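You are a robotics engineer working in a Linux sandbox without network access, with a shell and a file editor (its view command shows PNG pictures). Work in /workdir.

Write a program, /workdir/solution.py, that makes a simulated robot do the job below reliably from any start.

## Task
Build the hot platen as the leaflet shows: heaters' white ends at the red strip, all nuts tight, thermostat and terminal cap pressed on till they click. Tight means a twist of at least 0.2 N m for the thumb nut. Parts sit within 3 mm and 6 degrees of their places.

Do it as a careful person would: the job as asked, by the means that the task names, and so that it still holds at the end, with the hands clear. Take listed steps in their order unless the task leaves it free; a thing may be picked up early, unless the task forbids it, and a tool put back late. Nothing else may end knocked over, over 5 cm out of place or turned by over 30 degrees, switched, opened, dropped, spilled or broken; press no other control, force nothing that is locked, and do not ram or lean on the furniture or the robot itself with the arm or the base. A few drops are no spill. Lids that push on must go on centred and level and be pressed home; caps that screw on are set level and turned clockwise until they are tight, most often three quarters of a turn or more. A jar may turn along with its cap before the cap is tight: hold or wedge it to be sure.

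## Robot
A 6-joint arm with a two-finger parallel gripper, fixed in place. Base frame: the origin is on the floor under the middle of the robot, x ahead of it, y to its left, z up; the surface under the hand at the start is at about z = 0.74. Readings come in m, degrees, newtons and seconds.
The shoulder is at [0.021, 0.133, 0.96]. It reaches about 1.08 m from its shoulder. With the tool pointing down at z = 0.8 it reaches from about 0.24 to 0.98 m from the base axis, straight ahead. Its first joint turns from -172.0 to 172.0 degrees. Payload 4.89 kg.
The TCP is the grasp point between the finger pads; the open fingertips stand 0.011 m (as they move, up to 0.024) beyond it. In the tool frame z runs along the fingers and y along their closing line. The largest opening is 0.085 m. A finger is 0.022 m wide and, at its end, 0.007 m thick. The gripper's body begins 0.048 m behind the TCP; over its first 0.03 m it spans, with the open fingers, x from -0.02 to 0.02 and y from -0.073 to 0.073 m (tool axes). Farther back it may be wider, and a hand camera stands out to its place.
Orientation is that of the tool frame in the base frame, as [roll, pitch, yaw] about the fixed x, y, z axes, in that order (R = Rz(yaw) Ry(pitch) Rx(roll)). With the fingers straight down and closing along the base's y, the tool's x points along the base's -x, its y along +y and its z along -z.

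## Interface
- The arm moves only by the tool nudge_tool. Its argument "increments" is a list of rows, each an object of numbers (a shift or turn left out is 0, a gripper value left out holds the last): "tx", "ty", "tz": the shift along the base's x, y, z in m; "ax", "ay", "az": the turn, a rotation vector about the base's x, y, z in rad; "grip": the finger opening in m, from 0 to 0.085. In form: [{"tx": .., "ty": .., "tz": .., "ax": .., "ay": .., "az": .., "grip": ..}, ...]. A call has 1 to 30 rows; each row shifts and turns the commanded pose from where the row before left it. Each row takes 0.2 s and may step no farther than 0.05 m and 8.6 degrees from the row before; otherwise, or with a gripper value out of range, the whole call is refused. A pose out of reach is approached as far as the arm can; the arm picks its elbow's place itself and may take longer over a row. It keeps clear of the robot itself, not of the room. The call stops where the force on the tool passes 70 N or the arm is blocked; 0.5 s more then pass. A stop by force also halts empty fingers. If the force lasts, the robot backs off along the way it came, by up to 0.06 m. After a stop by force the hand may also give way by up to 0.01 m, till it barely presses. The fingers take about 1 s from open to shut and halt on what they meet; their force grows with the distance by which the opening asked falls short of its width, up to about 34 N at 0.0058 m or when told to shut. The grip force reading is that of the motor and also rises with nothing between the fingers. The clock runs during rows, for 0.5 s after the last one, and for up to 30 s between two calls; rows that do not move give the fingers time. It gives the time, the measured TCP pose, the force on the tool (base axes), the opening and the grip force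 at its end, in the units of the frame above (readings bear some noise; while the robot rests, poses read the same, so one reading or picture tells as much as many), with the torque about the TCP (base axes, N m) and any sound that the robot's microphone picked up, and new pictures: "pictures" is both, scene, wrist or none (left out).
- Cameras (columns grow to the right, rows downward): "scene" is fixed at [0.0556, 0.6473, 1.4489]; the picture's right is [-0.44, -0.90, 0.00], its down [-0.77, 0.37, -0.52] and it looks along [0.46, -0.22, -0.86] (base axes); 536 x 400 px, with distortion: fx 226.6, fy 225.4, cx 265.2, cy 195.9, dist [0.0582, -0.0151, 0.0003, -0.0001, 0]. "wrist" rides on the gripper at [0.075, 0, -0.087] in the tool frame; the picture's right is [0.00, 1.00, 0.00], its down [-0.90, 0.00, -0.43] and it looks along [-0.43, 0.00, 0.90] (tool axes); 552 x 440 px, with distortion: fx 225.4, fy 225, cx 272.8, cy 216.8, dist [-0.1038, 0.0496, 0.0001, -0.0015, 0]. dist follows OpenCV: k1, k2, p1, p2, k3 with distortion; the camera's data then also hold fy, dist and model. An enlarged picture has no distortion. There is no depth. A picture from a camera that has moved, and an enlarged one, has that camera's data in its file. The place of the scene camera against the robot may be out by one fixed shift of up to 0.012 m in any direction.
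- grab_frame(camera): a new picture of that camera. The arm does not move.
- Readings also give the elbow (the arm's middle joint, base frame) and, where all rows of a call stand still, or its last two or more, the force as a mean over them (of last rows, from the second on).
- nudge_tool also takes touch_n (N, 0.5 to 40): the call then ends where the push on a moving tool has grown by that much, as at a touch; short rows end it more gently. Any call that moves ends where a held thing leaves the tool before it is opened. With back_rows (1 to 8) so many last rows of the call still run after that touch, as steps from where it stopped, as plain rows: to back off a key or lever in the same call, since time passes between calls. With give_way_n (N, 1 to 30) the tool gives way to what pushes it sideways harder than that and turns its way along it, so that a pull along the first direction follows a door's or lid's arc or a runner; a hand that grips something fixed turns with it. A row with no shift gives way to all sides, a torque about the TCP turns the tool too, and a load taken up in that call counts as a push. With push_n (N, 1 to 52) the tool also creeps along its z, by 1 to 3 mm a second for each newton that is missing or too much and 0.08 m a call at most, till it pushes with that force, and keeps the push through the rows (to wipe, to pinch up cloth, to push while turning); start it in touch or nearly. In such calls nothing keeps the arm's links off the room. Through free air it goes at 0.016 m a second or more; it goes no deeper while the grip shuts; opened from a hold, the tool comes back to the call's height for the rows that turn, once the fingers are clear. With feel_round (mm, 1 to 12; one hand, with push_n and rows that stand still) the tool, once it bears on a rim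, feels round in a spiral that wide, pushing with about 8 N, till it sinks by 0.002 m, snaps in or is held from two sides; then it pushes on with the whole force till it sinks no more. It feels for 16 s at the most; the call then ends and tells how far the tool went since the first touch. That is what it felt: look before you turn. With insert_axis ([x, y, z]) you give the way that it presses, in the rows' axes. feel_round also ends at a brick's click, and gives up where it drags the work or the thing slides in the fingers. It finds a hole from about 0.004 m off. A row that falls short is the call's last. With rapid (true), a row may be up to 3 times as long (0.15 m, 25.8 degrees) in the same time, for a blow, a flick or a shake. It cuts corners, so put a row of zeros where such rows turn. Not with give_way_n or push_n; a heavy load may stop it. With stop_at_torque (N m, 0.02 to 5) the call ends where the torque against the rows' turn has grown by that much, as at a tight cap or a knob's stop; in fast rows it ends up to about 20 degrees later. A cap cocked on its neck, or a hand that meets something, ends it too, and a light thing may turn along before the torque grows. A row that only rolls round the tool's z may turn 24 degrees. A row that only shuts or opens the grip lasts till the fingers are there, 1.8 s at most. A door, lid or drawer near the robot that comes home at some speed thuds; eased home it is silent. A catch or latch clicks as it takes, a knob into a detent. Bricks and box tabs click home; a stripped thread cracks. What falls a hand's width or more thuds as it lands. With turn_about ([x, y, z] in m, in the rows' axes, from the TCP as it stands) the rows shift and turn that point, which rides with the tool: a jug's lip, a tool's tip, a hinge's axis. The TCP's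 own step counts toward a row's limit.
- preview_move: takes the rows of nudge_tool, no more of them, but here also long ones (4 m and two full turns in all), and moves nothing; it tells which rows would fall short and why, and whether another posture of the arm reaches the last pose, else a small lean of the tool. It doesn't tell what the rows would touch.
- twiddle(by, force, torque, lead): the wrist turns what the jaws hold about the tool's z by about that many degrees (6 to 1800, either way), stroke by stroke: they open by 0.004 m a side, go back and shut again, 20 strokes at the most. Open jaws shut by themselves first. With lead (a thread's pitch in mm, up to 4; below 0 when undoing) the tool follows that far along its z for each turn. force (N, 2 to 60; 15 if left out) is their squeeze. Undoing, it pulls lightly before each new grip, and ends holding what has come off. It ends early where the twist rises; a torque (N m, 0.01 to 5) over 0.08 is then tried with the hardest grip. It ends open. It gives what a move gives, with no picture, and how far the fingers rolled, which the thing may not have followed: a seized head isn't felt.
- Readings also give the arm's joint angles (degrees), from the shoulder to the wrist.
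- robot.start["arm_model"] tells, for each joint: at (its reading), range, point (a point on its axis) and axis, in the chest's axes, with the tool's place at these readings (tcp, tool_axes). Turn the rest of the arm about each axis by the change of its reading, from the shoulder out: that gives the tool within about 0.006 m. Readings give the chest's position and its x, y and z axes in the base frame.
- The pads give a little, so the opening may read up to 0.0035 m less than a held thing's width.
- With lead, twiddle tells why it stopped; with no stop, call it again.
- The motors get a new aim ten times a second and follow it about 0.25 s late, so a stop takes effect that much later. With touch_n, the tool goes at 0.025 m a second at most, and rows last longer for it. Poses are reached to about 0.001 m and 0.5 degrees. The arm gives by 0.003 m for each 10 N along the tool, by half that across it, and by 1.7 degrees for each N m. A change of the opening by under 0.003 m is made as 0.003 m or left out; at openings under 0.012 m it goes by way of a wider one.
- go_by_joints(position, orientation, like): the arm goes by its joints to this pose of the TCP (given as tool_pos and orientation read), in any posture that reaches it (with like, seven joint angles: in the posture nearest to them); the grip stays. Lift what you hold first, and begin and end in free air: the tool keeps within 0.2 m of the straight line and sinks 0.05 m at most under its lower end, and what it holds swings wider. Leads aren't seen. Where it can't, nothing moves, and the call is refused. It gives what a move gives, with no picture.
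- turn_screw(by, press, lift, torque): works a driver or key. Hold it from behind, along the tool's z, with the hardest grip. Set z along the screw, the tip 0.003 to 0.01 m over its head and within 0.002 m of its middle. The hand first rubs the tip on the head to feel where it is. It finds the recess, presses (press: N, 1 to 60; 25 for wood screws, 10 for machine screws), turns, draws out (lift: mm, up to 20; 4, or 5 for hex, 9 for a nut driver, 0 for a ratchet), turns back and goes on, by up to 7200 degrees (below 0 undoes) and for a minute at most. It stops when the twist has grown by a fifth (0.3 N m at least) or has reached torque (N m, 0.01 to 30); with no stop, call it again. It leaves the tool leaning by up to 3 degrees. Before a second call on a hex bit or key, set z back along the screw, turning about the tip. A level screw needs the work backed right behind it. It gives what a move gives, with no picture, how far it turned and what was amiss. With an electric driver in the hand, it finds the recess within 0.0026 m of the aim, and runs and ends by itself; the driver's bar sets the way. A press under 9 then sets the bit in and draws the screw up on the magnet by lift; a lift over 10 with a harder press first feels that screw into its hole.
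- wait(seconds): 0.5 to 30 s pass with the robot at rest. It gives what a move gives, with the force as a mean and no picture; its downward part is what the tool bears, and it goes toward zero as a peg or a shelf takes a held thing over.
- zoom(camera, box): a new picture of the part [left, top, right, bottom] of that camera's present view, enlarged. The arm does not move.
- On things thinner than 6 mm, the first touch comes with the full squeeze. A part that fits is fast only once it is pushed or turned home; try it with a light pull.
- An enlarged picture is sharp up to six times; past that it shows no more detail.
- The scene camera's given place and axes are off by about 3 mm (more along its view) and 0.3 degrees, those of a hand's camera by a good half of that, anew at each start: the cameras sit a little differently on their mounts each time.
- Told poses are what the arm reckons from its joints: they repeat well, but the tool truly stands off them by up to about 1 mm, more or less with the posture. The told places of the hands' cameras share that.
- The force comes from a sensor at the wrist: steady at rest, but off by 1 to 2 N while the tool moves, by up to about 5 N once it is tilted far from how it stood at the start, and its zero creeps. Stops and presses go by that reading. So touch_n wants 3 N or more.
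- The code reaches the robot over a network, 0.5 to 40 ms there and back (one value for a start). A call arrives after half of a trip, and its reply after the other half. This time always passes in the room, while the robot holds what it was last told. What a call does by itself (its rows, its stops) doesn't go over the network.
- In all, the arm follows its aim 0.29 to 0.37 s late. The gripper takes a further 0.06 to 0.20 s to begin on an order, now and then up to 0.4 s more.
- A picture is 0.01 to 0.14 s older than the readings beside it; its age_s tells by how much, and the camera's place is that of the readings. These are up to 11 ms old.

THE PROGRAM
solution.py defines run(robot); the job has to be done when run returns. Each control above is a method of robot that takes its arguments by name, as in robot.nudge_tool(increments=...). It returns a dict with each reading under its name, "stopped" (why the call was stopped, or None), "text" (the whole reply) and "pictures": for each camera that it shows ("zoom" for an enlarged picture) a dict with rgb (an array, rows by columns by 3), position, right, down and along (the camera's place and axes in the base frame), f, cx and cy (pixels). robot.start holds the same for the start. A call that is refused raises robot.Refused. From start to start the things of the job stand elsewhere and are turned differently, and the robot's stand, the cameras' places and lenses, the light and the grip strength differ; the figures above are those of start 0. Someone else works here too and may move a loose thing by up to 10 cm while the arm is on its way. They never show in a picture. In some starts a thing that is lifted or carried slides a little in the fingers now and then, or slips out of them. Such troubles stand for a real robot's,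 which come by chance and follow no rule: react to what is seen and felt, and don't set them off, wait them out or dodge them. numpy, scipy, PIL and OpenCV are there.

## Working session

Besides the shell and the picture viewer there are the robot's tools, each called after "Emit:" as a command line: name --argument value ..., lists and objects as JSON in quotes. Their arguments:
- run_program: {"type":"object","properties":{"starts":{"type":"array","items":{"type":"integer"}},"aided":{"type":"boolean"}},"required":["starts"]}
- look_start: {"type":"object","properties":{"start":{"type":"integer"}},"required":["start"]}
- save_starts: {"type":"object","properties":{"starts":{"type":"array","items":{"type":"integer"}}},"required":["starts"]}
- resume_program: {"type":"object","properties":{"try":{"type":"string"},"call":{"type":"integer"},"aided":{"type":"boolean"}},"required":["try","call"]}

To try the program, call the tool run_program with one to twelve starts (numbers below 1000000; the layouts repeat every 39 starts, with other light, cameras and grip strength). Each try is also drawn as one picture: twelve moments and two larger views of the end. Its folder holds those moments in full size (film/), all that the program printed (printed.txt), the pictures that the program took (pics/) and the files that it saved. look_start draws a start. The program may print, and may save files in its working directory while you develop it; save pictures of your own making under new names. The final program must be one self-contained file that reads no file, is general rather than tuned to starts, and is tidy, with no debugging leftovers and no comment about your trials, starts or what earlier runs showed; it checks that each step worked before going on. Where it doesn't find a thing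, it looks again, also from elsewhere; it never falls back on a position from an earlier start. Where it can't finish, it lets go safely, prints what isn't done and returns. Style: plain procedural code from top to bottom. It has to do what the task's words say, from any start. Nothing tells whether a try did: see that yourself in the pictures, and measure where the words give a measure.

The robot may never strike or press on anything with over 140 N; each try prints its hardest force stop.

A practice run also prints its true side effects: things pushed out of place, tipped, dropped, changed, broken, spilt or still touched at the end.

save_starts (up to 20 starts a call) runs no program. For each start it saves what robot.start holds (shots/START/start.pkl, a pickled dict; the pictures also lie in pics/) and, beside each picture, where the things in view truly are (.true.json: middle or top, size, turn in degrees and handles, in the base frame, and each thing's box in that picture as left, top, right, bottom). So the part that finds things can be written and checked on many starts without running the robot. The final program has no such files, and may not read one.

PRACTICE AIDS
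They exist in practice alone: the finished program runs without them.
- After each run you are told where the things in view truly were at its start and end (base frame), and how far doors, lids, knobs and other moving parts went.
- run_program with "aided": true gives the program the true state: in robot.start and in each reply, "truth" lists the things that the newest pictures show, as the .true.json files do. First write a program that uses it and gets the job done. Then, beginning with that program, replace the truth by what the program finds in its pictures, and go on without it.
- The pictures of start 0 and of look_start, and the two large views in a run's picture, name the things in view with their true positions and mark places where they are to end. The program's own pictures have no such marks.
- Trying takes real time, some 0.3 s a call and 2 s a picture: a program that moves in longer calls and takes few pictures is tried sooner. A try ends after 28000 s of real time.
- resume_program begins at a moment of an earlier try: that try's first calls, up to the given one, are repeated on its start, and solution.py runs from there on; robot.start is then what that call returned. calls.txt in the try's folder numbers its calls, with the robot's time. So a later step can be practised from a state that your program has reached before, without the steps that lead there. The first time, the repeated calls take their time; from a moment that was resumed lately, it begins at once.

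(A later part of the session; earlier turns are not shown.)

```bash
cd /workdir && ls && cat build.sh && wc -l src/*.py && cat src/i_job.py
```

```text
__pycache__
b1.txt
b2.txt
ba0.py
bench.py
build.sh
cross.py
cs.py
cur.py
dev.py
drop.py
droptest.py
e1.py
e10.py
e11.py
e12.py
e13.py
e14.py
e15.py
e16.py
e17.py
e18.py
e19.py
e2.py
e20.py
e21.py
e22.py
e23.py
e3.py
e4.py
e5.py
e6.py
e7.py
e8.py
e9.py
ed.py
exp1.py
exp2.py
exp3.py
exp_head.py
final_v5.py
geo.py
inside.py
keep.sh
kept
lg.sh
lib0.py
meas.py
meas2.py
mkres.py
modeA.py
modeB.py
mont.py
mount1.npy
off.py
p1.py
p2.py
p3.py
p4.py
p5.py
pics
pm.py
pq.py
probe1.py
resume.py
runs
shots
slips.py
slips2.py
sm.py
solution.py
src
src_v1
src_v2
src_v3
src_v4
src_v5
src_v6
start0
stop_nut.py
t1.py
t10.py
t11.py
t12.py
t13.py
t14.py
t15.py
t16.py
t17.py
t18.py
t19.py
t2.py
t20.py
t21.py
t22.py
t23.py
t24.py
t25.py
t26.py
t27.py
t28.py
t29.py
t3.py
t30.py
t31.py
t32.py
t33.py
t34.py
t35.py
t36.py
t37.py
t38.py
t39.py
t4.py
t40.py
t41.py
t42.py
t43.py
t44.py
t45.py
t46.py
t47.py
t48.py
t49.py
t5.py
t50.py
t51.py
t52.py
t53.py
t6.py
t60.py
t61.py
t7.py
t8.py
t9.py
#!/bin/bash
cd /workdir
cat src/*.py > solution.py
for extra in "$@"; do cat $extra.py >> solution.py; done
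python -m py_compile solution.py && wc -l solution.py
   84 src/a_head.py
  169 src/b_shapes.py
  192 src/c_fit.py
  253 src/e_find.py
  190 src/f_arm.py
  284 src/g_look.py
  202 src/h_plan.py
  450 src/i_job.py
 1824 total
# ---------------------------------------------------------------- handling a part

def holding(kind):
    return -4 * MM < STATE["opening"] - width_of(kind) < 2.5 * MM


def let_go(kind):
    set_grip(width_of(kind) + 6 * MM)
    STATE["load"] = np.zeros((0, 3))
    rise(0.045)


def fit_nearby(view, kind, guess, freedom, others=()):
    """Fits a part that should be at or near a pose, or less likely at one of the others. Returns its pose, or None."""
    fits = [fit_part([view], kind, guess, freedom, reaches) for reaches in (NARROW, WIDE)]
    fits += [(place, score - 0.06) for place, score in (fit_part([view], kind, p, freedom, WIDE) for p in others)]
    place, score = fit_ends([view], kind, best_of(fits)[0], guess)
    return place if score > (0.55 if kind in (*SLABS, "cover") else 0.3) else None


def refit(kind, place):
    """Looks at a resting part and fits it again, free to shift and turn on what it rests on."""
    upward = np.abs(place[2, :3])
    freedom = 0.4 + 3 * np.r_[np.sqrt(np.maximum(1 - upward ** 2, 0)), upward]
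    return fit_nearby(look(carry(place, points_of(kind)), 0.012), kind, place, freedom)


def take(kind, place, tool):
    """Grips a part and lifts it. Returns its pose in the tool frame, or None."""
    tried_here = among(tool[:3, 3], [other[:3, 3] for other in STATE["failed"]])
    STATE["failed"].append(tool)
    if travel(drawn_in(shifted(tool, 0.035 * UP)), grip=width_of(kind) + 7 * MM):
        return None
    now = refit(kind, place)
    if now is not None:
        tool, place = now @ inverse(place) @ tool, now
    elif not tried_here:
        return None
    move(drawn_in(shifted(tool, 0.022 * UP)), tool, step=0.005, touch_n=7)
    if np.linalg.norm(difference(tool, STATE["tool"])[:3]) < 3 * MM:
        set_grip(0)
        if holding(kind):
            held = as_gripped(kind, inverse(STATE["tool"]) @ place)
            STATE["load"] = carry(held, points_of(kind))
            STATE["failed"].pop()
            rise(0.03)
            return held
        if tried_here and STATE["opening"] < 3 * MM:
            STATE["rejected"].append(carry(place, patch_middle(kind)))
    let_go(kind)
    return None


def measure_held(kind, held):
    """Fits a part where it is in the fingers, since it may have slid down or turned between the pads."""
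    view = look(carry(STATE["tool"] @ held, points_of(kind)), 0.01)
    guess, pads = view["tool"] @ held, view["tool"] @ pose([0, 0, 0.015])
    best = fit_part([view], kind, guess, (1.5, 1, 0.5, 0.7, 0.7, 0 if kind in ROUND else 2), (3, 2, 1, 0.7, 0.5))
    freedom = (0.3, 1, 4, 1, 1, 0) if kind in ROUND else (4, 1, 4, 1, 7, 1) if kind == "heater" else (4, 4, 4, 4, 6, 6)
    reaches, doubt, enough = ((14, 10, 7), 0.03, 1) if kind in SLABS else ((7,), 0.12, 0.7)
    if kind in ROUND:
        # A small part looks much the same lower down as nearer to the camera's side, and sliding is the likelier.
        slid = fit_part([view], kind, guess, freedom, (3, 2, 1, 0.7, 0.5))
        best = slid if slid[0][2, 3] < guess[2, 3] - 1.2 * MM else best
    for drop, turn in ((0, 0), (4, 0), (8, 0), (0, -7), (0, 7), (0, -18), (0, 18))[:3 if kind in ROUND else None]:
        start = shifted(pads @ pose(turn=spin("y", turn)) @ inverse(pads) @ guess, -drop * MM * UP)
        place, score = fit_part([view], kind, start, freedom, (*reaches, *WIDE, 0.5))
        if place[2, 3] < guess[2, 3] + MM or kind not in ROUND:
            best = best_of([best, (place, score - doubt)])
        if best[1] > enough:
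            break
    held = inverse(view["tool"]) @ fit_ends([view], kind, best[0], guess)[0]
    STATE["load"] = carry(held, points_of(kind))
    return held


def set_down(kind, tool):
    """Lowers what the hand holds till it rests, and lets go."""
    travel(drawn_in(shifted(tool, 0.025 * UP)))
    move(shifted(tool, -3 * MM * UP), step=0.004, touch_n=5)
    let_go(kind)


def aim_at(kind, seat):
    """A seat's pose, corrected by a close look at the stud or terminal that the part goes on to."""
    target = seat_pose(seat)
    if kind not in PEGS:
        return target
    view = look(carry(target, PEGS[kind]["points"]), 0.01)
    place, score = fit([view], [PEGS[kind]], target, (1, 1, 0, 0, 0, 0), (1.5, 1, 0.7, 0.5))
    return place if score > 0.45 else target


def skirt_platen(goal):
    """Carries a small part round the platen's near side to a corner, not over the gaps between the heaters."""
    here, there = (carry(inverse(STATE["base"]), tool[:3, 3]) for tool in (STATE["aim"], goal))
    side = np.sign(there[0]) * 0.115
    corners = [(-side, max(here[1], -0.105)), (-side, -0.105)] * bool(here[0] * side < 0 and here[1] > -0.09)
    corners += [(side, -0.105)] * bool(abs(here[0] - side) > 0.02 and (corners or here[1] < -0.075))
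    stops = [pose(carry(STATE["base"], (x, y, 0.125)), goal[:3, :3]) for x, y in corners + [(side, there[1])]]
    return travel(stops[0]) or move(*map(drawn_in, stops))


def line_up(kind, held, seat, goal):
    """Brings a held part just over its seat. Returns the part's pose in the hand and the tool's goal, or None."""
    over = (ENTRIES[kind][0] + 28) * MM * UP
    found_again = False
    for _ in range(4):
        if goal is None or travel(shifted(goal, over)) or not holding(kind):
            break
        held = measure_held(kind, held)
        if kind == "cover" or track_base() or found_again:
            better = aligned(kind, held, aim_at(kind, seat), goal)
            near = shifted(better, over - 0.024 * UP)
            if alike(goal, better, 0.008, 5) and "force" not in move(near, step=0.005, touch_n=8):
                move(near)
                settle(near, carry(held, cuboid((-72, 72) if kind in (*SLABS, "cover") else (0,), (0,), (0,))))
                return held, better
        else:
            found_again = recover_base()
            if not found_again:
                break
        goal = plan_release(kind, held, goal, [seat_pose(seat)], ground_round(STATE["base"][:3, 3]))[2]
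    return held, None


def lower(kind, goal):
    """Lowers a part from just over its seat, feeling for the way where it catches. Tells whether it found it."""
    def above():
        return STATE["tool"][2, 3] - goal[2, 3]

    entry, found = np.array(ENTRIES[kind]) * MM
    if move(shifted(STATE["aim"], -min(8 * MM, entry) * UP), step=0.0015, touch_n=4):
        found += np.clip(above() - entry, 0, 3 * MM)
    for newtons, radius in ((5, 1.5), (5, 3), (8, 1.5), (16, 0)):
        move(shifted(STATE["aim"], -(above() + MM) * UP), step=0.003, touch_n=5)
        caught = above()
        if caught > 2 * MM and holding(kind):
            push(newtons)
        if above() > max(found, caught - MM) and holding(kind) and radius and kind != "heater":
            push(8, feel_round=radius)
        if above() < found or not holding(kind) or kind == "heater":
            break
    strayed = kind in ROUND and apart(STATE["tool"][:3, 3], goal[:3, 3]) > 5 * MM
    return above() < found and holding(kind) and not strayed


def press_home(*forces):
    """Pushes harder and harder till there is a click."""
    for newtons in forces:
        push(newtons)
        if STATE["clicked"]:
            return


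def put(kind, held, seat, goal):
    """Puts a held part in a seat and lets go. Returns None, or the part's pose in the hand if it is still there."""
    for _ in range(3):
        held, goal = line_up(kind, held, seat, goal)
        if goal is None:
            break
        STATE["clicked"] = False
        if lower(kind, goal) or (kind in CLICKING and STATE["clicked"]):
            if kind in CLICKING:
                press_home(20, 32)
            if kind == "heater":
                rise(MM)
            let_go(kind)
            return None
        rise(0.02)
    return held


def lay_flat(kind, place, ground):
    """Grips a slab that stands on its edge by its faces, tips it and lets it topple. Tells whether it got hold."""
    middle, thickness = carry(place, patch_middle(kind)), 2 * patch_middle(kind)[2]
    hand, plans = hand_points(thickness + 5 * MM), []
    for turn, lean, roll in product((0, 180), (0, -20, -45), (47, -47)):
        tool = pose(middle + (width_of(kind) / 2 - 0.001) * UP, tool_turn(heading(place[:3, 0]) + turn, lean))
        tool = shifted(tool, -0.019 * tool[:3, 2])
        tipped = pose(middle) @ twist(np.r_[0, 0, 0, np.radians(roll) * place[:3, 0]]) @ pose(-middle) @ tool
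        sunk = lowest(kind, place) - lowest(kind, tipped @ inverse(tool) @ place)
        tipped = shifted(tipped, (sunk + 1.5 * MM) * UP)
        if within_reach(tool) and within_reach(tipped):
            cost = 0.08 * abs(lean) + crowding(tool, hand, ground) + crowding(tipped, hand, ground)
            plans.append((cost, tool, tipped))
    cost, tool, tipped = min(plans, key=lambda plan: plan[0], default=(np.inf, None, None))
    if cost > 50 or travel(drawn_in(shifted(tool, 0.03 * UP)), grip=thickness + 12 * MM):
        return False
    if not move(tool, step=0.005, touch_n=7):
        set_grip(0)
    gripped = abs(STATE["opening"] - thickness) < 4 * MM
    if gripped:
        move(shifted(tool, 0.01 * UP), shifted(tipped, 0.01 * UP), step=0.006)
        move(tipped, step=0.003, touch_n=4)
    set_grip(thickness + 5 * MM)
    move(STATE["aim"] @ pose([0, 0, -0.025]), step=0.005)
    rise(0.04)
    return gripped


def pick_out(kind, place, ground):
    """Pinches the top of a part that lies between the heaters, and sets it on the plate's bare end."""
    middle = carry(inverse(STATE["base"]) @ place, patch_middle(kind))
    spot = carry(STATE["base"], [*middle[:2], 0.028 + finger_reach(width_of(kind))])
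    tools = [pose(spot + aside * MM * towards(yaw), tool_turn(yaw))
             for yaw in heading(STATE["base"][:3, 0]) + np.array([0, 180, 90, -90]) for aside in (0, -4, 4, -7, 7)]
    tools = [tool for tool in tools if within_reach(tool) and crowding(tool, STATE["hands"][kind], ground) < np.inf]
    if not tools or travel(shifted(tools[0], 0.006 * UP), grip=width_of(kind) + 6 * MM):
        return False
    move(shifted(tools[0], -0.004 * UP), step=0.001, touch_n=4)
    set_grip(0)
    gripped = STATE["opening"] > 6 * MM
    if gripped:
        way = STATE["base"][:3, :2] @ ([np.sign(middle[0]) * 0.072, 0] - middle[:2])
        start = STATE["aim"]
        lifted = shifted(start, 0.016 * UP)
        move(lifted, shifted(lifted, way), shifted(start, way), step=0.005, touch_n=6)
    let_go(kind)
    return gripped


def shove(kind, place, ground):
    """Moves a part that can't be gripped where it is: draws it in if it is far, else slides it out."""
    middle = carry(place, patch_middle(kind))
    along = towards(heading(place[:3, 0]))
    across = np.cross(UP, along)
    low = lowest(kind, place)
    if radius_of(middle) > 0.9:
        inward = -towards(bearing_of(middle))
        strokes = [(np.sign(across @ inward) * across if kind in LONG else inward, 0.06, low + 0.003)]
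    else:
        ways = [along, -along] if kind in LONG else [STATE["base"][:3, :3] @ towards(45 * k) for k in range(8)]
        ways.sort(key=lambda way: way @ (STATE["base"][:3, 3] - middle))
        strokes = [(way, length, low + 0.004) for length in (0.06 if kind in LONG else 0.034, 0.02) for way in ways]
    plans = [plan_shove(kind, place, ground, *stroke) for stroke in strokes]
    _, first, last = plans[np.argmin([plan[0] + 25 * number / len(plans) for number, plan in enumerate(plans)])]
    STATE["failed"].clear()
    if first is None or travel(drawn_in(shifted(first, 0.035 * UP)), grip=0):
        STATE["rejected"].append(middle)
        return
    if not move(first, step=0.005, touch_n=7):
        move(last, step=0.005, touch_n=8)
        STATE["leads"][0] = middle + difference(first, STATE["tool"])[:3]
        move(changed(STATE["aim"], 0.1 * difference(last, first)))
    rise(0.04)


# ---------------------------------------------------------------- finishing and checking a part in its seat

def offset_in_seat(kind, seat, above=0.0):
    """Looks at a seat. Returns where the part is in the seat's frame, or None if no part shows there."""
    target = seat_pose(seat)
    guess = shifted(target, above * UP)
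    for again in (False, True):
        if again:
            stand_over(target[:3, 3], 0.23, 0.04)
            track_base()
        view = look(carry(guess, points_of(kind)), 0.012)
        freedom = (3, 1, 1, 0, 1, 1) if kind == "heater" else (0.7, 0.7, 3, 1.5, 1.5, 0.7)
        propped = [guess @ pose(0.004 * UP, spin("y", slope)) for slope in (-3, 0, 3) if kind in SLABS]
        place = fit_nearby(view, kind, guess, freedom, propped)
        if place is not None and marks_score([view], kind, place) > -0.18:
            return inverse(target) @ place
    return None


def upright_over(kind, seat, offset, height):
    """A tool pose with the fingertips that high over the foot of a round part in its seat."""
    spot = carry(seat_pose(seat) @ offset, [0, 0, height]) + finger_reach(width_of(kind)) * UP
    tools = [with_last_joint(spot, -UP, joint) for joint in range(-90, 91, 15)]
    ground = ground_round(spot)
    return min(tools, key=lambda tool: crowding(tool, STATE["hands"][kind], ground)
               + abs(last_joint(tool) - last_joint(STATE["tool"])) / 200)


def press_on_top(kind, seat, offset):
    """Presses a part that has not clicked yet with the shut fingertips."""
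    tool = upright_over(kind, seat, offset, points_of(kind)[:, 2].max())
    travel(shifted(tool, 0.02 * UP), grip=0)
    move(shifted(tool, 0.005 * UP), step=0.01)
    move(shifted(tool, -0.004 * UP), step=0.002, touch_n=5)
    press_home(25, 38, 52)
    rise(0.045)
    set_grip(width_of(kind) + 6 * MM)


def tighten(seat, offset):
    """Turns a nut down its stud. Tells whether the twist rose to the torque."""
    tool = upright_over("nut", seat, offset, 0.005)
    travel(shifted(tool, 0.02 * UP), grip=width_of("nut") + 8 * MM)
    settle(shifted(tool, 0.02 * UP), np.zeros((1, 3)))
    move(shifted(STATE["aim"], -0.02 * UP), step=0.004, touch_n=7)
    stopped = "" if STATE["tool"][2, 3] - tool[2, 3] < 4 * MM else "blocked"
    for _ in range(3):
        stopped = stopped or call("twiddle", by=1800, force=20, torque=NUT_TORQUE, lead=1.0)
    rise(0.045)
    return "rose to the torque" in stopped


def make_fast(kind, seat):
    """Presses or tightens a part that has been put in its seat, and checks how it sits. Tells whether it is done."""
    fast = kind != "nut" and (kind not in CLICKING or STATE["clicked"])
    for turn in range(5):
        if kind != "cover":
            track_base()
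        offset = offset_in_seat(kind, seat, 0.0 if fast else 0.003)
        if offset is None or np.abs(offset[:2, 3]).max() > (5 if kind == "cover" else 2.6) * MM or tilt_of(offset) > 5:
            return False
        if offset[2, 3] < 2 * MM and (fast or kind in CLICKING and turn):
            return True
        if kind == "nut" and offset[2, 3] < 0.009:
            fast = tighten(seat, offset)
        elif kind in CLICKING and turn < 2:
            press_on_top(kind, seat, offset)
            fast = STATE["clicked"]
        else:
            return False
    return False


def finish(kind, seat):
    """Books a part as placed if it can be made fast in that seat."""
    STATE["placed"].append((kind, seat))
    done = make_fast(kind, seat)
    if not done:
        STATE["placed"].pop()
    return done


# ---------------------------------------------------------------- the job

def lies_in(kind, place, seat):
    """Whether a part that has not been booked as placed is in this seat all the same, if not yet fast."""
    target = seat_pose(seat)
    right_way = kind not in ("heater", "cover") or angle_between(place[:3, 0], target[:3, 0]) < 10
    low = abs(place[2, 3] - target[2, 3]) < (0.009 if kind in ("nut", *CLICKING) else 0.003)
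    return apart(place[:3, 3], target[:3, 3]) < 0.005 and low and right_way


def add_part(kind, place, tops):
    """Brings a loose part to a seat, or at least a step nearer. Tells whether it filled a seat."""
    seats = free_seats(kind)
    STATE["clicked"] = False
    if any(lies_in(kind, place, seat) and finish(kind, seat) for seat in seats):
        return True
    if kind == "heater":
        # The far seats are filled first, so that no heater is carried over the others.
        seats = [max(seats, key=lambda seat: apart(seat_pose(seat)[:3, 3], place[:3, 3]))]
    targets = [seat_pose(seat) for seat in seats]
    STATE["leads"].insert(0, carry(place, patch_middle(kind)))
    ground = ground_round(tops[0]["middle"], clutter(tops, kind, place))
    if kind in SLABS and tilt_of(place) > LYING[0]:
        if not lay_flat(kind, place, ground):
            shove(kind, place, ground)
        return False

    (_, tool, number, goal), rests = plan_way(kind, place, ground, targets)
    failures = len(STATE["failed"])
    crowded = np.inf if tool is None else crowding(tool, STATE["hands"][kind], ground)
    if crowded > (10 if failures else 45) or failures > 2:
        among_heaters = kind in ROUND and over_platen(place[:3, 3], -0.035) and lowest(kind, place) < 0.024
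        if not (among_heaters and pick_out(kind, place, ground)):
            shove(kind, place, ground)
        return False
    held = take(kind, place, tool)
    if held is None:
        return False

    if holding(kind) and rests:
        place = rests[number]
        held = measure_held(kind, held)
        STATE["leads"][0] = carry(place, patch_middle(kind))
        set_down(kind, aligned(kind, held, place, goal))
        return False
    if holding(kind) and kind == "spacer" and not over_platen(place[:3, 3]):
        skirt_platen(goal)
    if holding(kind):
        held = put(kind, held, seats[number], goal)
        if held is None:
            STATE["leads"][0] = targets[number][:3, 3]
            return finish(kind, seats[number])

    # It would not go in, so it goes back where it lay; or it has slipped out, and is sought under the hand.
    if STATE["opening"] > 3 * MM:
        STATE["failed"].append(tool)
        set_down(kind, place @ inverse(held))
    else:
        STATE["leads"][0] = STATE["tool"][:3, 3] * [1, 1, 0] + TABLE * UP
        let_go(kind)
    return False


def recheck():
    """After a mishap, strikes off the loosely seated parts that are no longer there. Tells whether all were."""
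    recover_base()
    booked = list(STATE["placed"])
    for kind, seat in booked:
        exposed = {"heater": len(free_seats("bar")) == 2, "sensor": bool(free_seats("cover"))}.get(kind)
        if exposed and not make_fast(kind, seat):
            STATE["placed"].remove((kind, seat))
    return STATE["placed"] == booked


def assemble():
    """Works through the leaflet's steps, and stops at the first that can't be done."""
    kind = None
    for _ in range(80):
        due = [other for other in SEATS if free_seats(other)]
        if due and kind != due[0]:
            kind = due[0]
            list_leads(kind)
        found = due and STATE["setbacks"] < 14 and search(kind)
        if not found:
            return
        if kind == "cover" and STATE["setbacks"] and not over_platen(found[0][:3, 3], 0.07) and not recheck():
            continue
        if add_part(kind, *found):
            if STATE["setbacks"]:
                recheck()
            STATE["failed"].clear()
            STATE["leads"] = [lead for lead in STATE["leads"] if not over_platen(lead)]
            STATE["setbacks"] = 0
        else:
            STATE["setbacks"] += 1
            recover_base()


def run(robot):
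    start = robot.start
    STATE.clear()
    STATE.update(robot=robot, lens=start["pictures"]["wrist"], mount_error=np.zeros(6), load=np.zeros((0, 3)),
                 shoulder=np.add(start["chest position"], start["arm_model"]["point"][0]), clicked=False, setbacks=0,
                 hands={kind: hand_points(width_of(kind) + 6 * MM) for kind in SEATS}, placed=[], failed=[])
    take_in(start)
    STATE.update(aim=STATE["tool"], mount=inverse(STATE["tool"]) @ told_pose(STATE["lens"]),
                 bearings=table_bearings(start["pictures"]["scene"]))
    try:
        rise(TABLE + 0.21 - STATE["aim"][2, 3])
        survey((0.6, 0.92), -8)
        if find_base():
            assemble()
    except (robot.Refused, ArithmeticError, ValueError, cv2.error) as trouble:
        print(f"Can't go on: {trouble}")
    if len(STATE["load"]):
        move(shifted(STATE["aim"], (TABLE - STATE["aim"][2, 3]) * UP), step=0.004, touch_n=5)
        set_grip(STATE["opening"] + 6 * MM)
    rise(max(TABLE + 0.21 - STATE["aim"][2, 3], 0))
    missing = [f"{kind} ({len(free_seats(kind))})" for kind in SEATS if free_seats(kind)]
    print("Not done: " + ", ".join(missing) if missing else "The platen is built.")
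```

```bash
cd /workdir && cat src/a_head.py src/f_arm.py
```

```text
"""Builds the hot platen in the leaflet's order: heaters, thermostat, sensor, bars, blocks, spacers, cover, nuts, cap.

Each part is spotted by its colour and measured by fitting its outline to pictures from the wrist camera. It is gripped,
measured again in the hand, lowered into its seat by touch, pressed or tightened, and looked at in its seat. A part
that has been moved, has slipped or sits wrongly is sought and taken again.
"""
from itertools import product

import cv2
import numpy as np
from scipy import ndimage
from scipy.spatial import Delaunay
from scipy.spatial.transform import Rotation

MM = 0.001
TABLE = 0.74
UP = np.array([0.0, 0.0, 1.0])

# What the program has found out so far.
#   the robot:   robot, shoulder, hands (points on the hand, opened for each kind of part)
#   its camera:  lens, mount (its pose on the tool, as told), mount_error (what the pictures add to that)
#   readings:    tool, aim (the commanded pose), opening, lift (the upward force), clicked, load (points of a held part)
#   the table:   bearings (of its ends), table_tint, survey (the latest top views of it)
#   the platen:  base (its pose), placed (kinds and seats that are done)
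#   one step:    leads (places to look at), rejected (places that hold no part), failed (grasps that missed), setbacks
STATE = {}


# ---------------------------------------------------------------- poses (4 x 4 matrices)

def pose(position=(0, 0, 0), turn=None):
    matrix = np.eye(4)
    matrix[:3, 3] = position
    if turn is not None:
        matrix[:3, :3] = turn
    return matrix


def spin(axis, degrees):
    return Rotation.from_euler(axis, degrees, degrees=True).as_matrix()


def twist(six):
    """The pose of a shift (first three) and a rotation vector (last three)."""
    return pose(six[:3], cv2.Rodrigues(np.array(six[3:6], float))[0])


def inverse(matrix):
    return pose(-matrix[:3, :3].T @ matrix[:3, 3], matrix[:3, :3].T)


def carry(matrix, points):
    return np.asarray(points, float) @ matrix[:3, :3].T + matrix[:3, 3]


def shifted(matrix, shift):
    return pose(matrix[:3, 3] + shift, matrix[:3, :3])


def heading(vector):
    return np.degrees(np.arctan2(vector[1], vector[0]))


def towards(degrees):
    return np.array([np.cos(np.radians(degrees)), np.sin(np.radians(degrees)), 0])


def unit(vector):
    return vector / np.linalg.norm(vector)


def angle_between(a, b):
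    return np.degrees(np.arccos(np.clip(unit(a) @ unit(b), -1, 1)))


def apart(a, b):
    """The level distance between two points."""
    return np.linalg.norm((a - b)[:2])


def among(point, others):
    return any(apart(point, other) < 0.015 for other in others)


# ---------------------------------------------------------------- the arm and the hand's camera

def take_in(reply):
    """Keeps the readings of a reply and hands it on."""
    STATE["tool"] = pose(reply["tool_pos"], spin("xyz", reply["orientation"]))
    STATE["opening"], STATE["lift"] = reply["gripper_width"], reply["force"][2]
    STATE["clicked"] |= any(sound in str(reply.get("heard")) for sound in ("snap", "click"))
    return reply


def call(name, **arguments):
    """Runs a control that ends where it likes. Returns why it stopped."""
    reply = take_in(getattr(STATE["robot"], name)(**arguments))
    STATE["aim"] = STATE["tool"]
    return reply["stopped"] or ""


def radius_of(point):
    return np.linalg.norm((point - STATE["shoulder"])[:2])


def bearing_of(point):
    return heading(point - STATE["shoulder"])


def wrist_for(position, down):
    """For a TCP and its z: the way from the first wrist joint to the second, that joint's height, the spare reach."""
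    wrist = position - 0.242 * down - STATE["shoulder"]
    plane = spin("z", heading(wrist) - np.degrees(np.arcsin(min(0.1333 / np.linalg.norm(wrist[:2]), 1))))
    outward = unit(np.cross(down, plane[:, 1]))
    first = wrist - 0.0997 * outward
    return outward, first[2] + STATE["shoulder"][2], 0.817 - np.linalg.norm((first @ plane)[[0, 2]])


def last_joint(tool):
    outward = wrist_for(tool[:3, 3], tool[:3, 2])[0]
    return np.degrees(np.arctan2(np.cross(tool[:3, 0], outward) @ tool[:3, 2], -outward @ tool[:3, 0]))


def with_last_joint(position, down, degrees):
    outward = wrist_for(position, down)[0]
    x = np.sin(np.radians(degrees)) * np.cross(outward, down) - np.cos(np.radians(degrees)) * outward
    return pose(position, np.stack([x, np.cross(down, x), down], 1))


def within_reach(tool):
    _, height, spare = wrist_for(tool[:3, 3], tool[:3, 2])
    return spare > 0.009 and height > TABLE + 0.11 and abs(last_joint(tool)) < 166


def drawn_in(tool):
    """The pose itself, or drawn towards the robot till the arm reaches it."""
    while wrist_for(tool[:3, 3], tool[:3, 2])[2] < 0.004 and radius_of(tool[:3, 3]) > 0.5:
        tool = shifted(tool, -0.003 * towards(bearing_of(tool[:3, 3])))
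    return tool


def overhang():
    """How far a held part stands out from the fingers."""
    return np.max(np.linalg.norm(STATE["load"], axis=1) - 0.05, initial=0)


def route(start, end):
    """The goals that lead to end without winding the last joint past its stop or tipping a big part."""
    first, last = last_joint(start), last_joint(end)
    count = int(abs(last - first) // 60) + 1
    goals = []
    for share in np.arange(1, count) / count:
        mix = start * (1 - share) + end * share
        tool = with_last_joint(mix[:3, 3], unit(mix[:3, 2]), first + (last - first) * share)
        if overhang():
            top = unit(tool[:3, :3] @ mix[2, :3])
            tool = changed(tool, np.r_[0, 0, 0, np.cross(top, UP) / np.sinc(angle_between(top, UP) / 180)])
        goals.append(drawn_in(tool))
    return goals + [end]


def difference(start, end):
    """The shift and the turn, in the base's axes, that lead from one pose to another."""
    return np.r_[end[:3, 3] - start[:3, 3], Rotation.from_matrix(end[:3, :3] @ start[:3, :3].T).as_rotvec()]


def alike(a, b, distance, degrees):
    change = np.abs(difference(a, b))
    return change[:3].max() < distance and np.degrees(change[3:].max()) < degrees


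def changed(tool, change):
    return pose(tool[:3, 3] + change[:3], twist(change)[:3, :3] @ tool[:3, :3])


def rows_between(start, end, step):
    change = difference(start, end)
    count = int(max(np.linalg.norm(change[:3]) / step, np.degrees(np.linalg.norm(change[3:])) / 8.4)) + 1
    return [dict(zip(("tx", "ty", "tz", "ax", "ay", "az"), map(float, change / count))) for _ in range(count)]


def move(*goals, step=0.045, grip=None, **options):
    """Goes through the goals in straight lines. Returns why it stopped early, or an empty text."""
    rows, start = [], STATE["aim"]
    for goal in goals:
        for end in route(start, goal):
            rows += rows_between(start, end, step)
            start = end
    if grip is not None:
        rows[min(3, len(rows) - 1)]["grip"] = float(grip)
    rows += [{}] * (0 if options else 2)
    for first in range(0, len(rows), 30):
        stopped = call("nudge_tool", increments=rows[first:first + 30], **options)
        if stopped:
            return stopped
    miss = difference(goals[-1], STATE["tool"])
    if np.linalg.norm(miss[:3]) > 4 * MM:
        return "fell short"
    STATE["aim"] = changed(goals[-1], 0.3 * miss)
    return ""


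def rise(height, **options):
    return move(drawn_in(shifted(STATE["aim"], height * UP)), step=0.02, **options)


def travel(goal, grip=None):
    """Goes to a goal by a height at which the hand and what it holds clear the platen, and warily down from there."""
    ends = STATE["aim"], goal
    hanging = np.vstack([STATE["load"], cuboid((-11, 11), (-50, 50), (25,))])
    depth = max(np.max(-hanging @ tool[2, :3]) for tool in (ends[0], *route(*ends))) + 0.25 * overhang()
    height = TABLE + (0.092 if free_seats("cover") else 0.108) + depth
    goals = [drawn_in(shifted(end, max(height - end[2, 3], 0) * UP)) for end in ends]
    if goal[2, 3] > height - 0.008:
        return move(*goals, drawn_in(goal), grip=grip)
    return move(*goals, grip=grip) or move(drawn_in(goal), step=0.005, touch_n=12) or move(drawn_in(goal))


def settle(goal, points):
    """Corrects the arm's small misses till these points of the tool stand where the goal wants them."""
    for _ in range(4):
        if np.abs(carry(goal, points) - carry(STATE["tool"], points))[:, :2].max() < 0.3 * MM:
            return
        aim = changed(STATE["aim"], 0.6 * difference(STATE["tool"], goal))
        if move(shifted(aim, 0.003 * UP), aim):
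            return


def push(newtons, **options):
    """Pushes straight down with that force, and eases off again."""
    resting = STATE["lift"]
    call("nudge_tool", increments=[{}] * (3 if newtons < 10 else 6), push_n=newtons, insert_axis=[0, 0, -1], **options)
    for _ in range(4):
        if STATE["lift"] - resting < 2.5:
            return
        call("nudge_tool", increments=[{"tz": 0.4 * MM * (STATE["lift"] - resting)}])


def set_grip(opening):
    """Opens or shuts the fingers. A stop by force cancels the order, so then it is given again."""
    for _ in range(3):
        if not take_in(STATE["robot"].nudge_tool(increments=[{"grip": float(opening)}]))["stopped"]:
            return
        STATE["aim"] = STATE["tool"]


def tool_turn(yaw, lean=0):
    """Fingers down with the camera looking towards yaw; lean tips the fingers that way."""
    return spin("yz", [-lean, yaw]) @ np.diag([-1.0, 1.0, -1.0])


def lens_pixels(points):
    """Where points show in the wrist camera's whole picture."""
    lens = STATE["lens"]
    local = carry(inverse(STATE["tool"] @ STATE["mount"] @ twist(STATE["mount_error"])), points)
    flat = np.clip(local[:, :2] / np.maximum(local[:, 2:], 0.005), -1.5, 1.5)
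    squared = np.sum(flat ** 2, 1, keepdims=True)
    bent = flat * (1 + lens["dist"][0] * squared + lens["dist"][1] * squared ** 2)
    return bent * lens["f"] + [lens["cx"], lens["cy"]]


def look(points, margin):
    """A picture by the wrist camera, enlarged to these points and a margin round them."""
    size = np.array(STATE["lens"]["rgb"].shape[1::-1], float)
    corners = (np.reshape(points, (-1, 1, 3)) + cuboid(*[(-1, 1)] * 3) / MM * margin).reshape(-1, 3)
    pixels = np.clip(lens_pixels(corners), 0, size)
    span = size * np.clip(np.max(np.ptp(pixels, axis=0) / size), 1 / 6, 1)
    low = np.clip((pixels.min(0) + pixels.max(0) - span) / 2, 0, size - span)
    reply = STATE["robot"].zoom(camera="wrist", box=[int(round(edge)) for edge in (*low, *(low + span))])
    view = make_wrist_view(reply["pictures"]["zoom"], STATE["opening"])
    STATE["tool"] = view["tool"]
    return view
```

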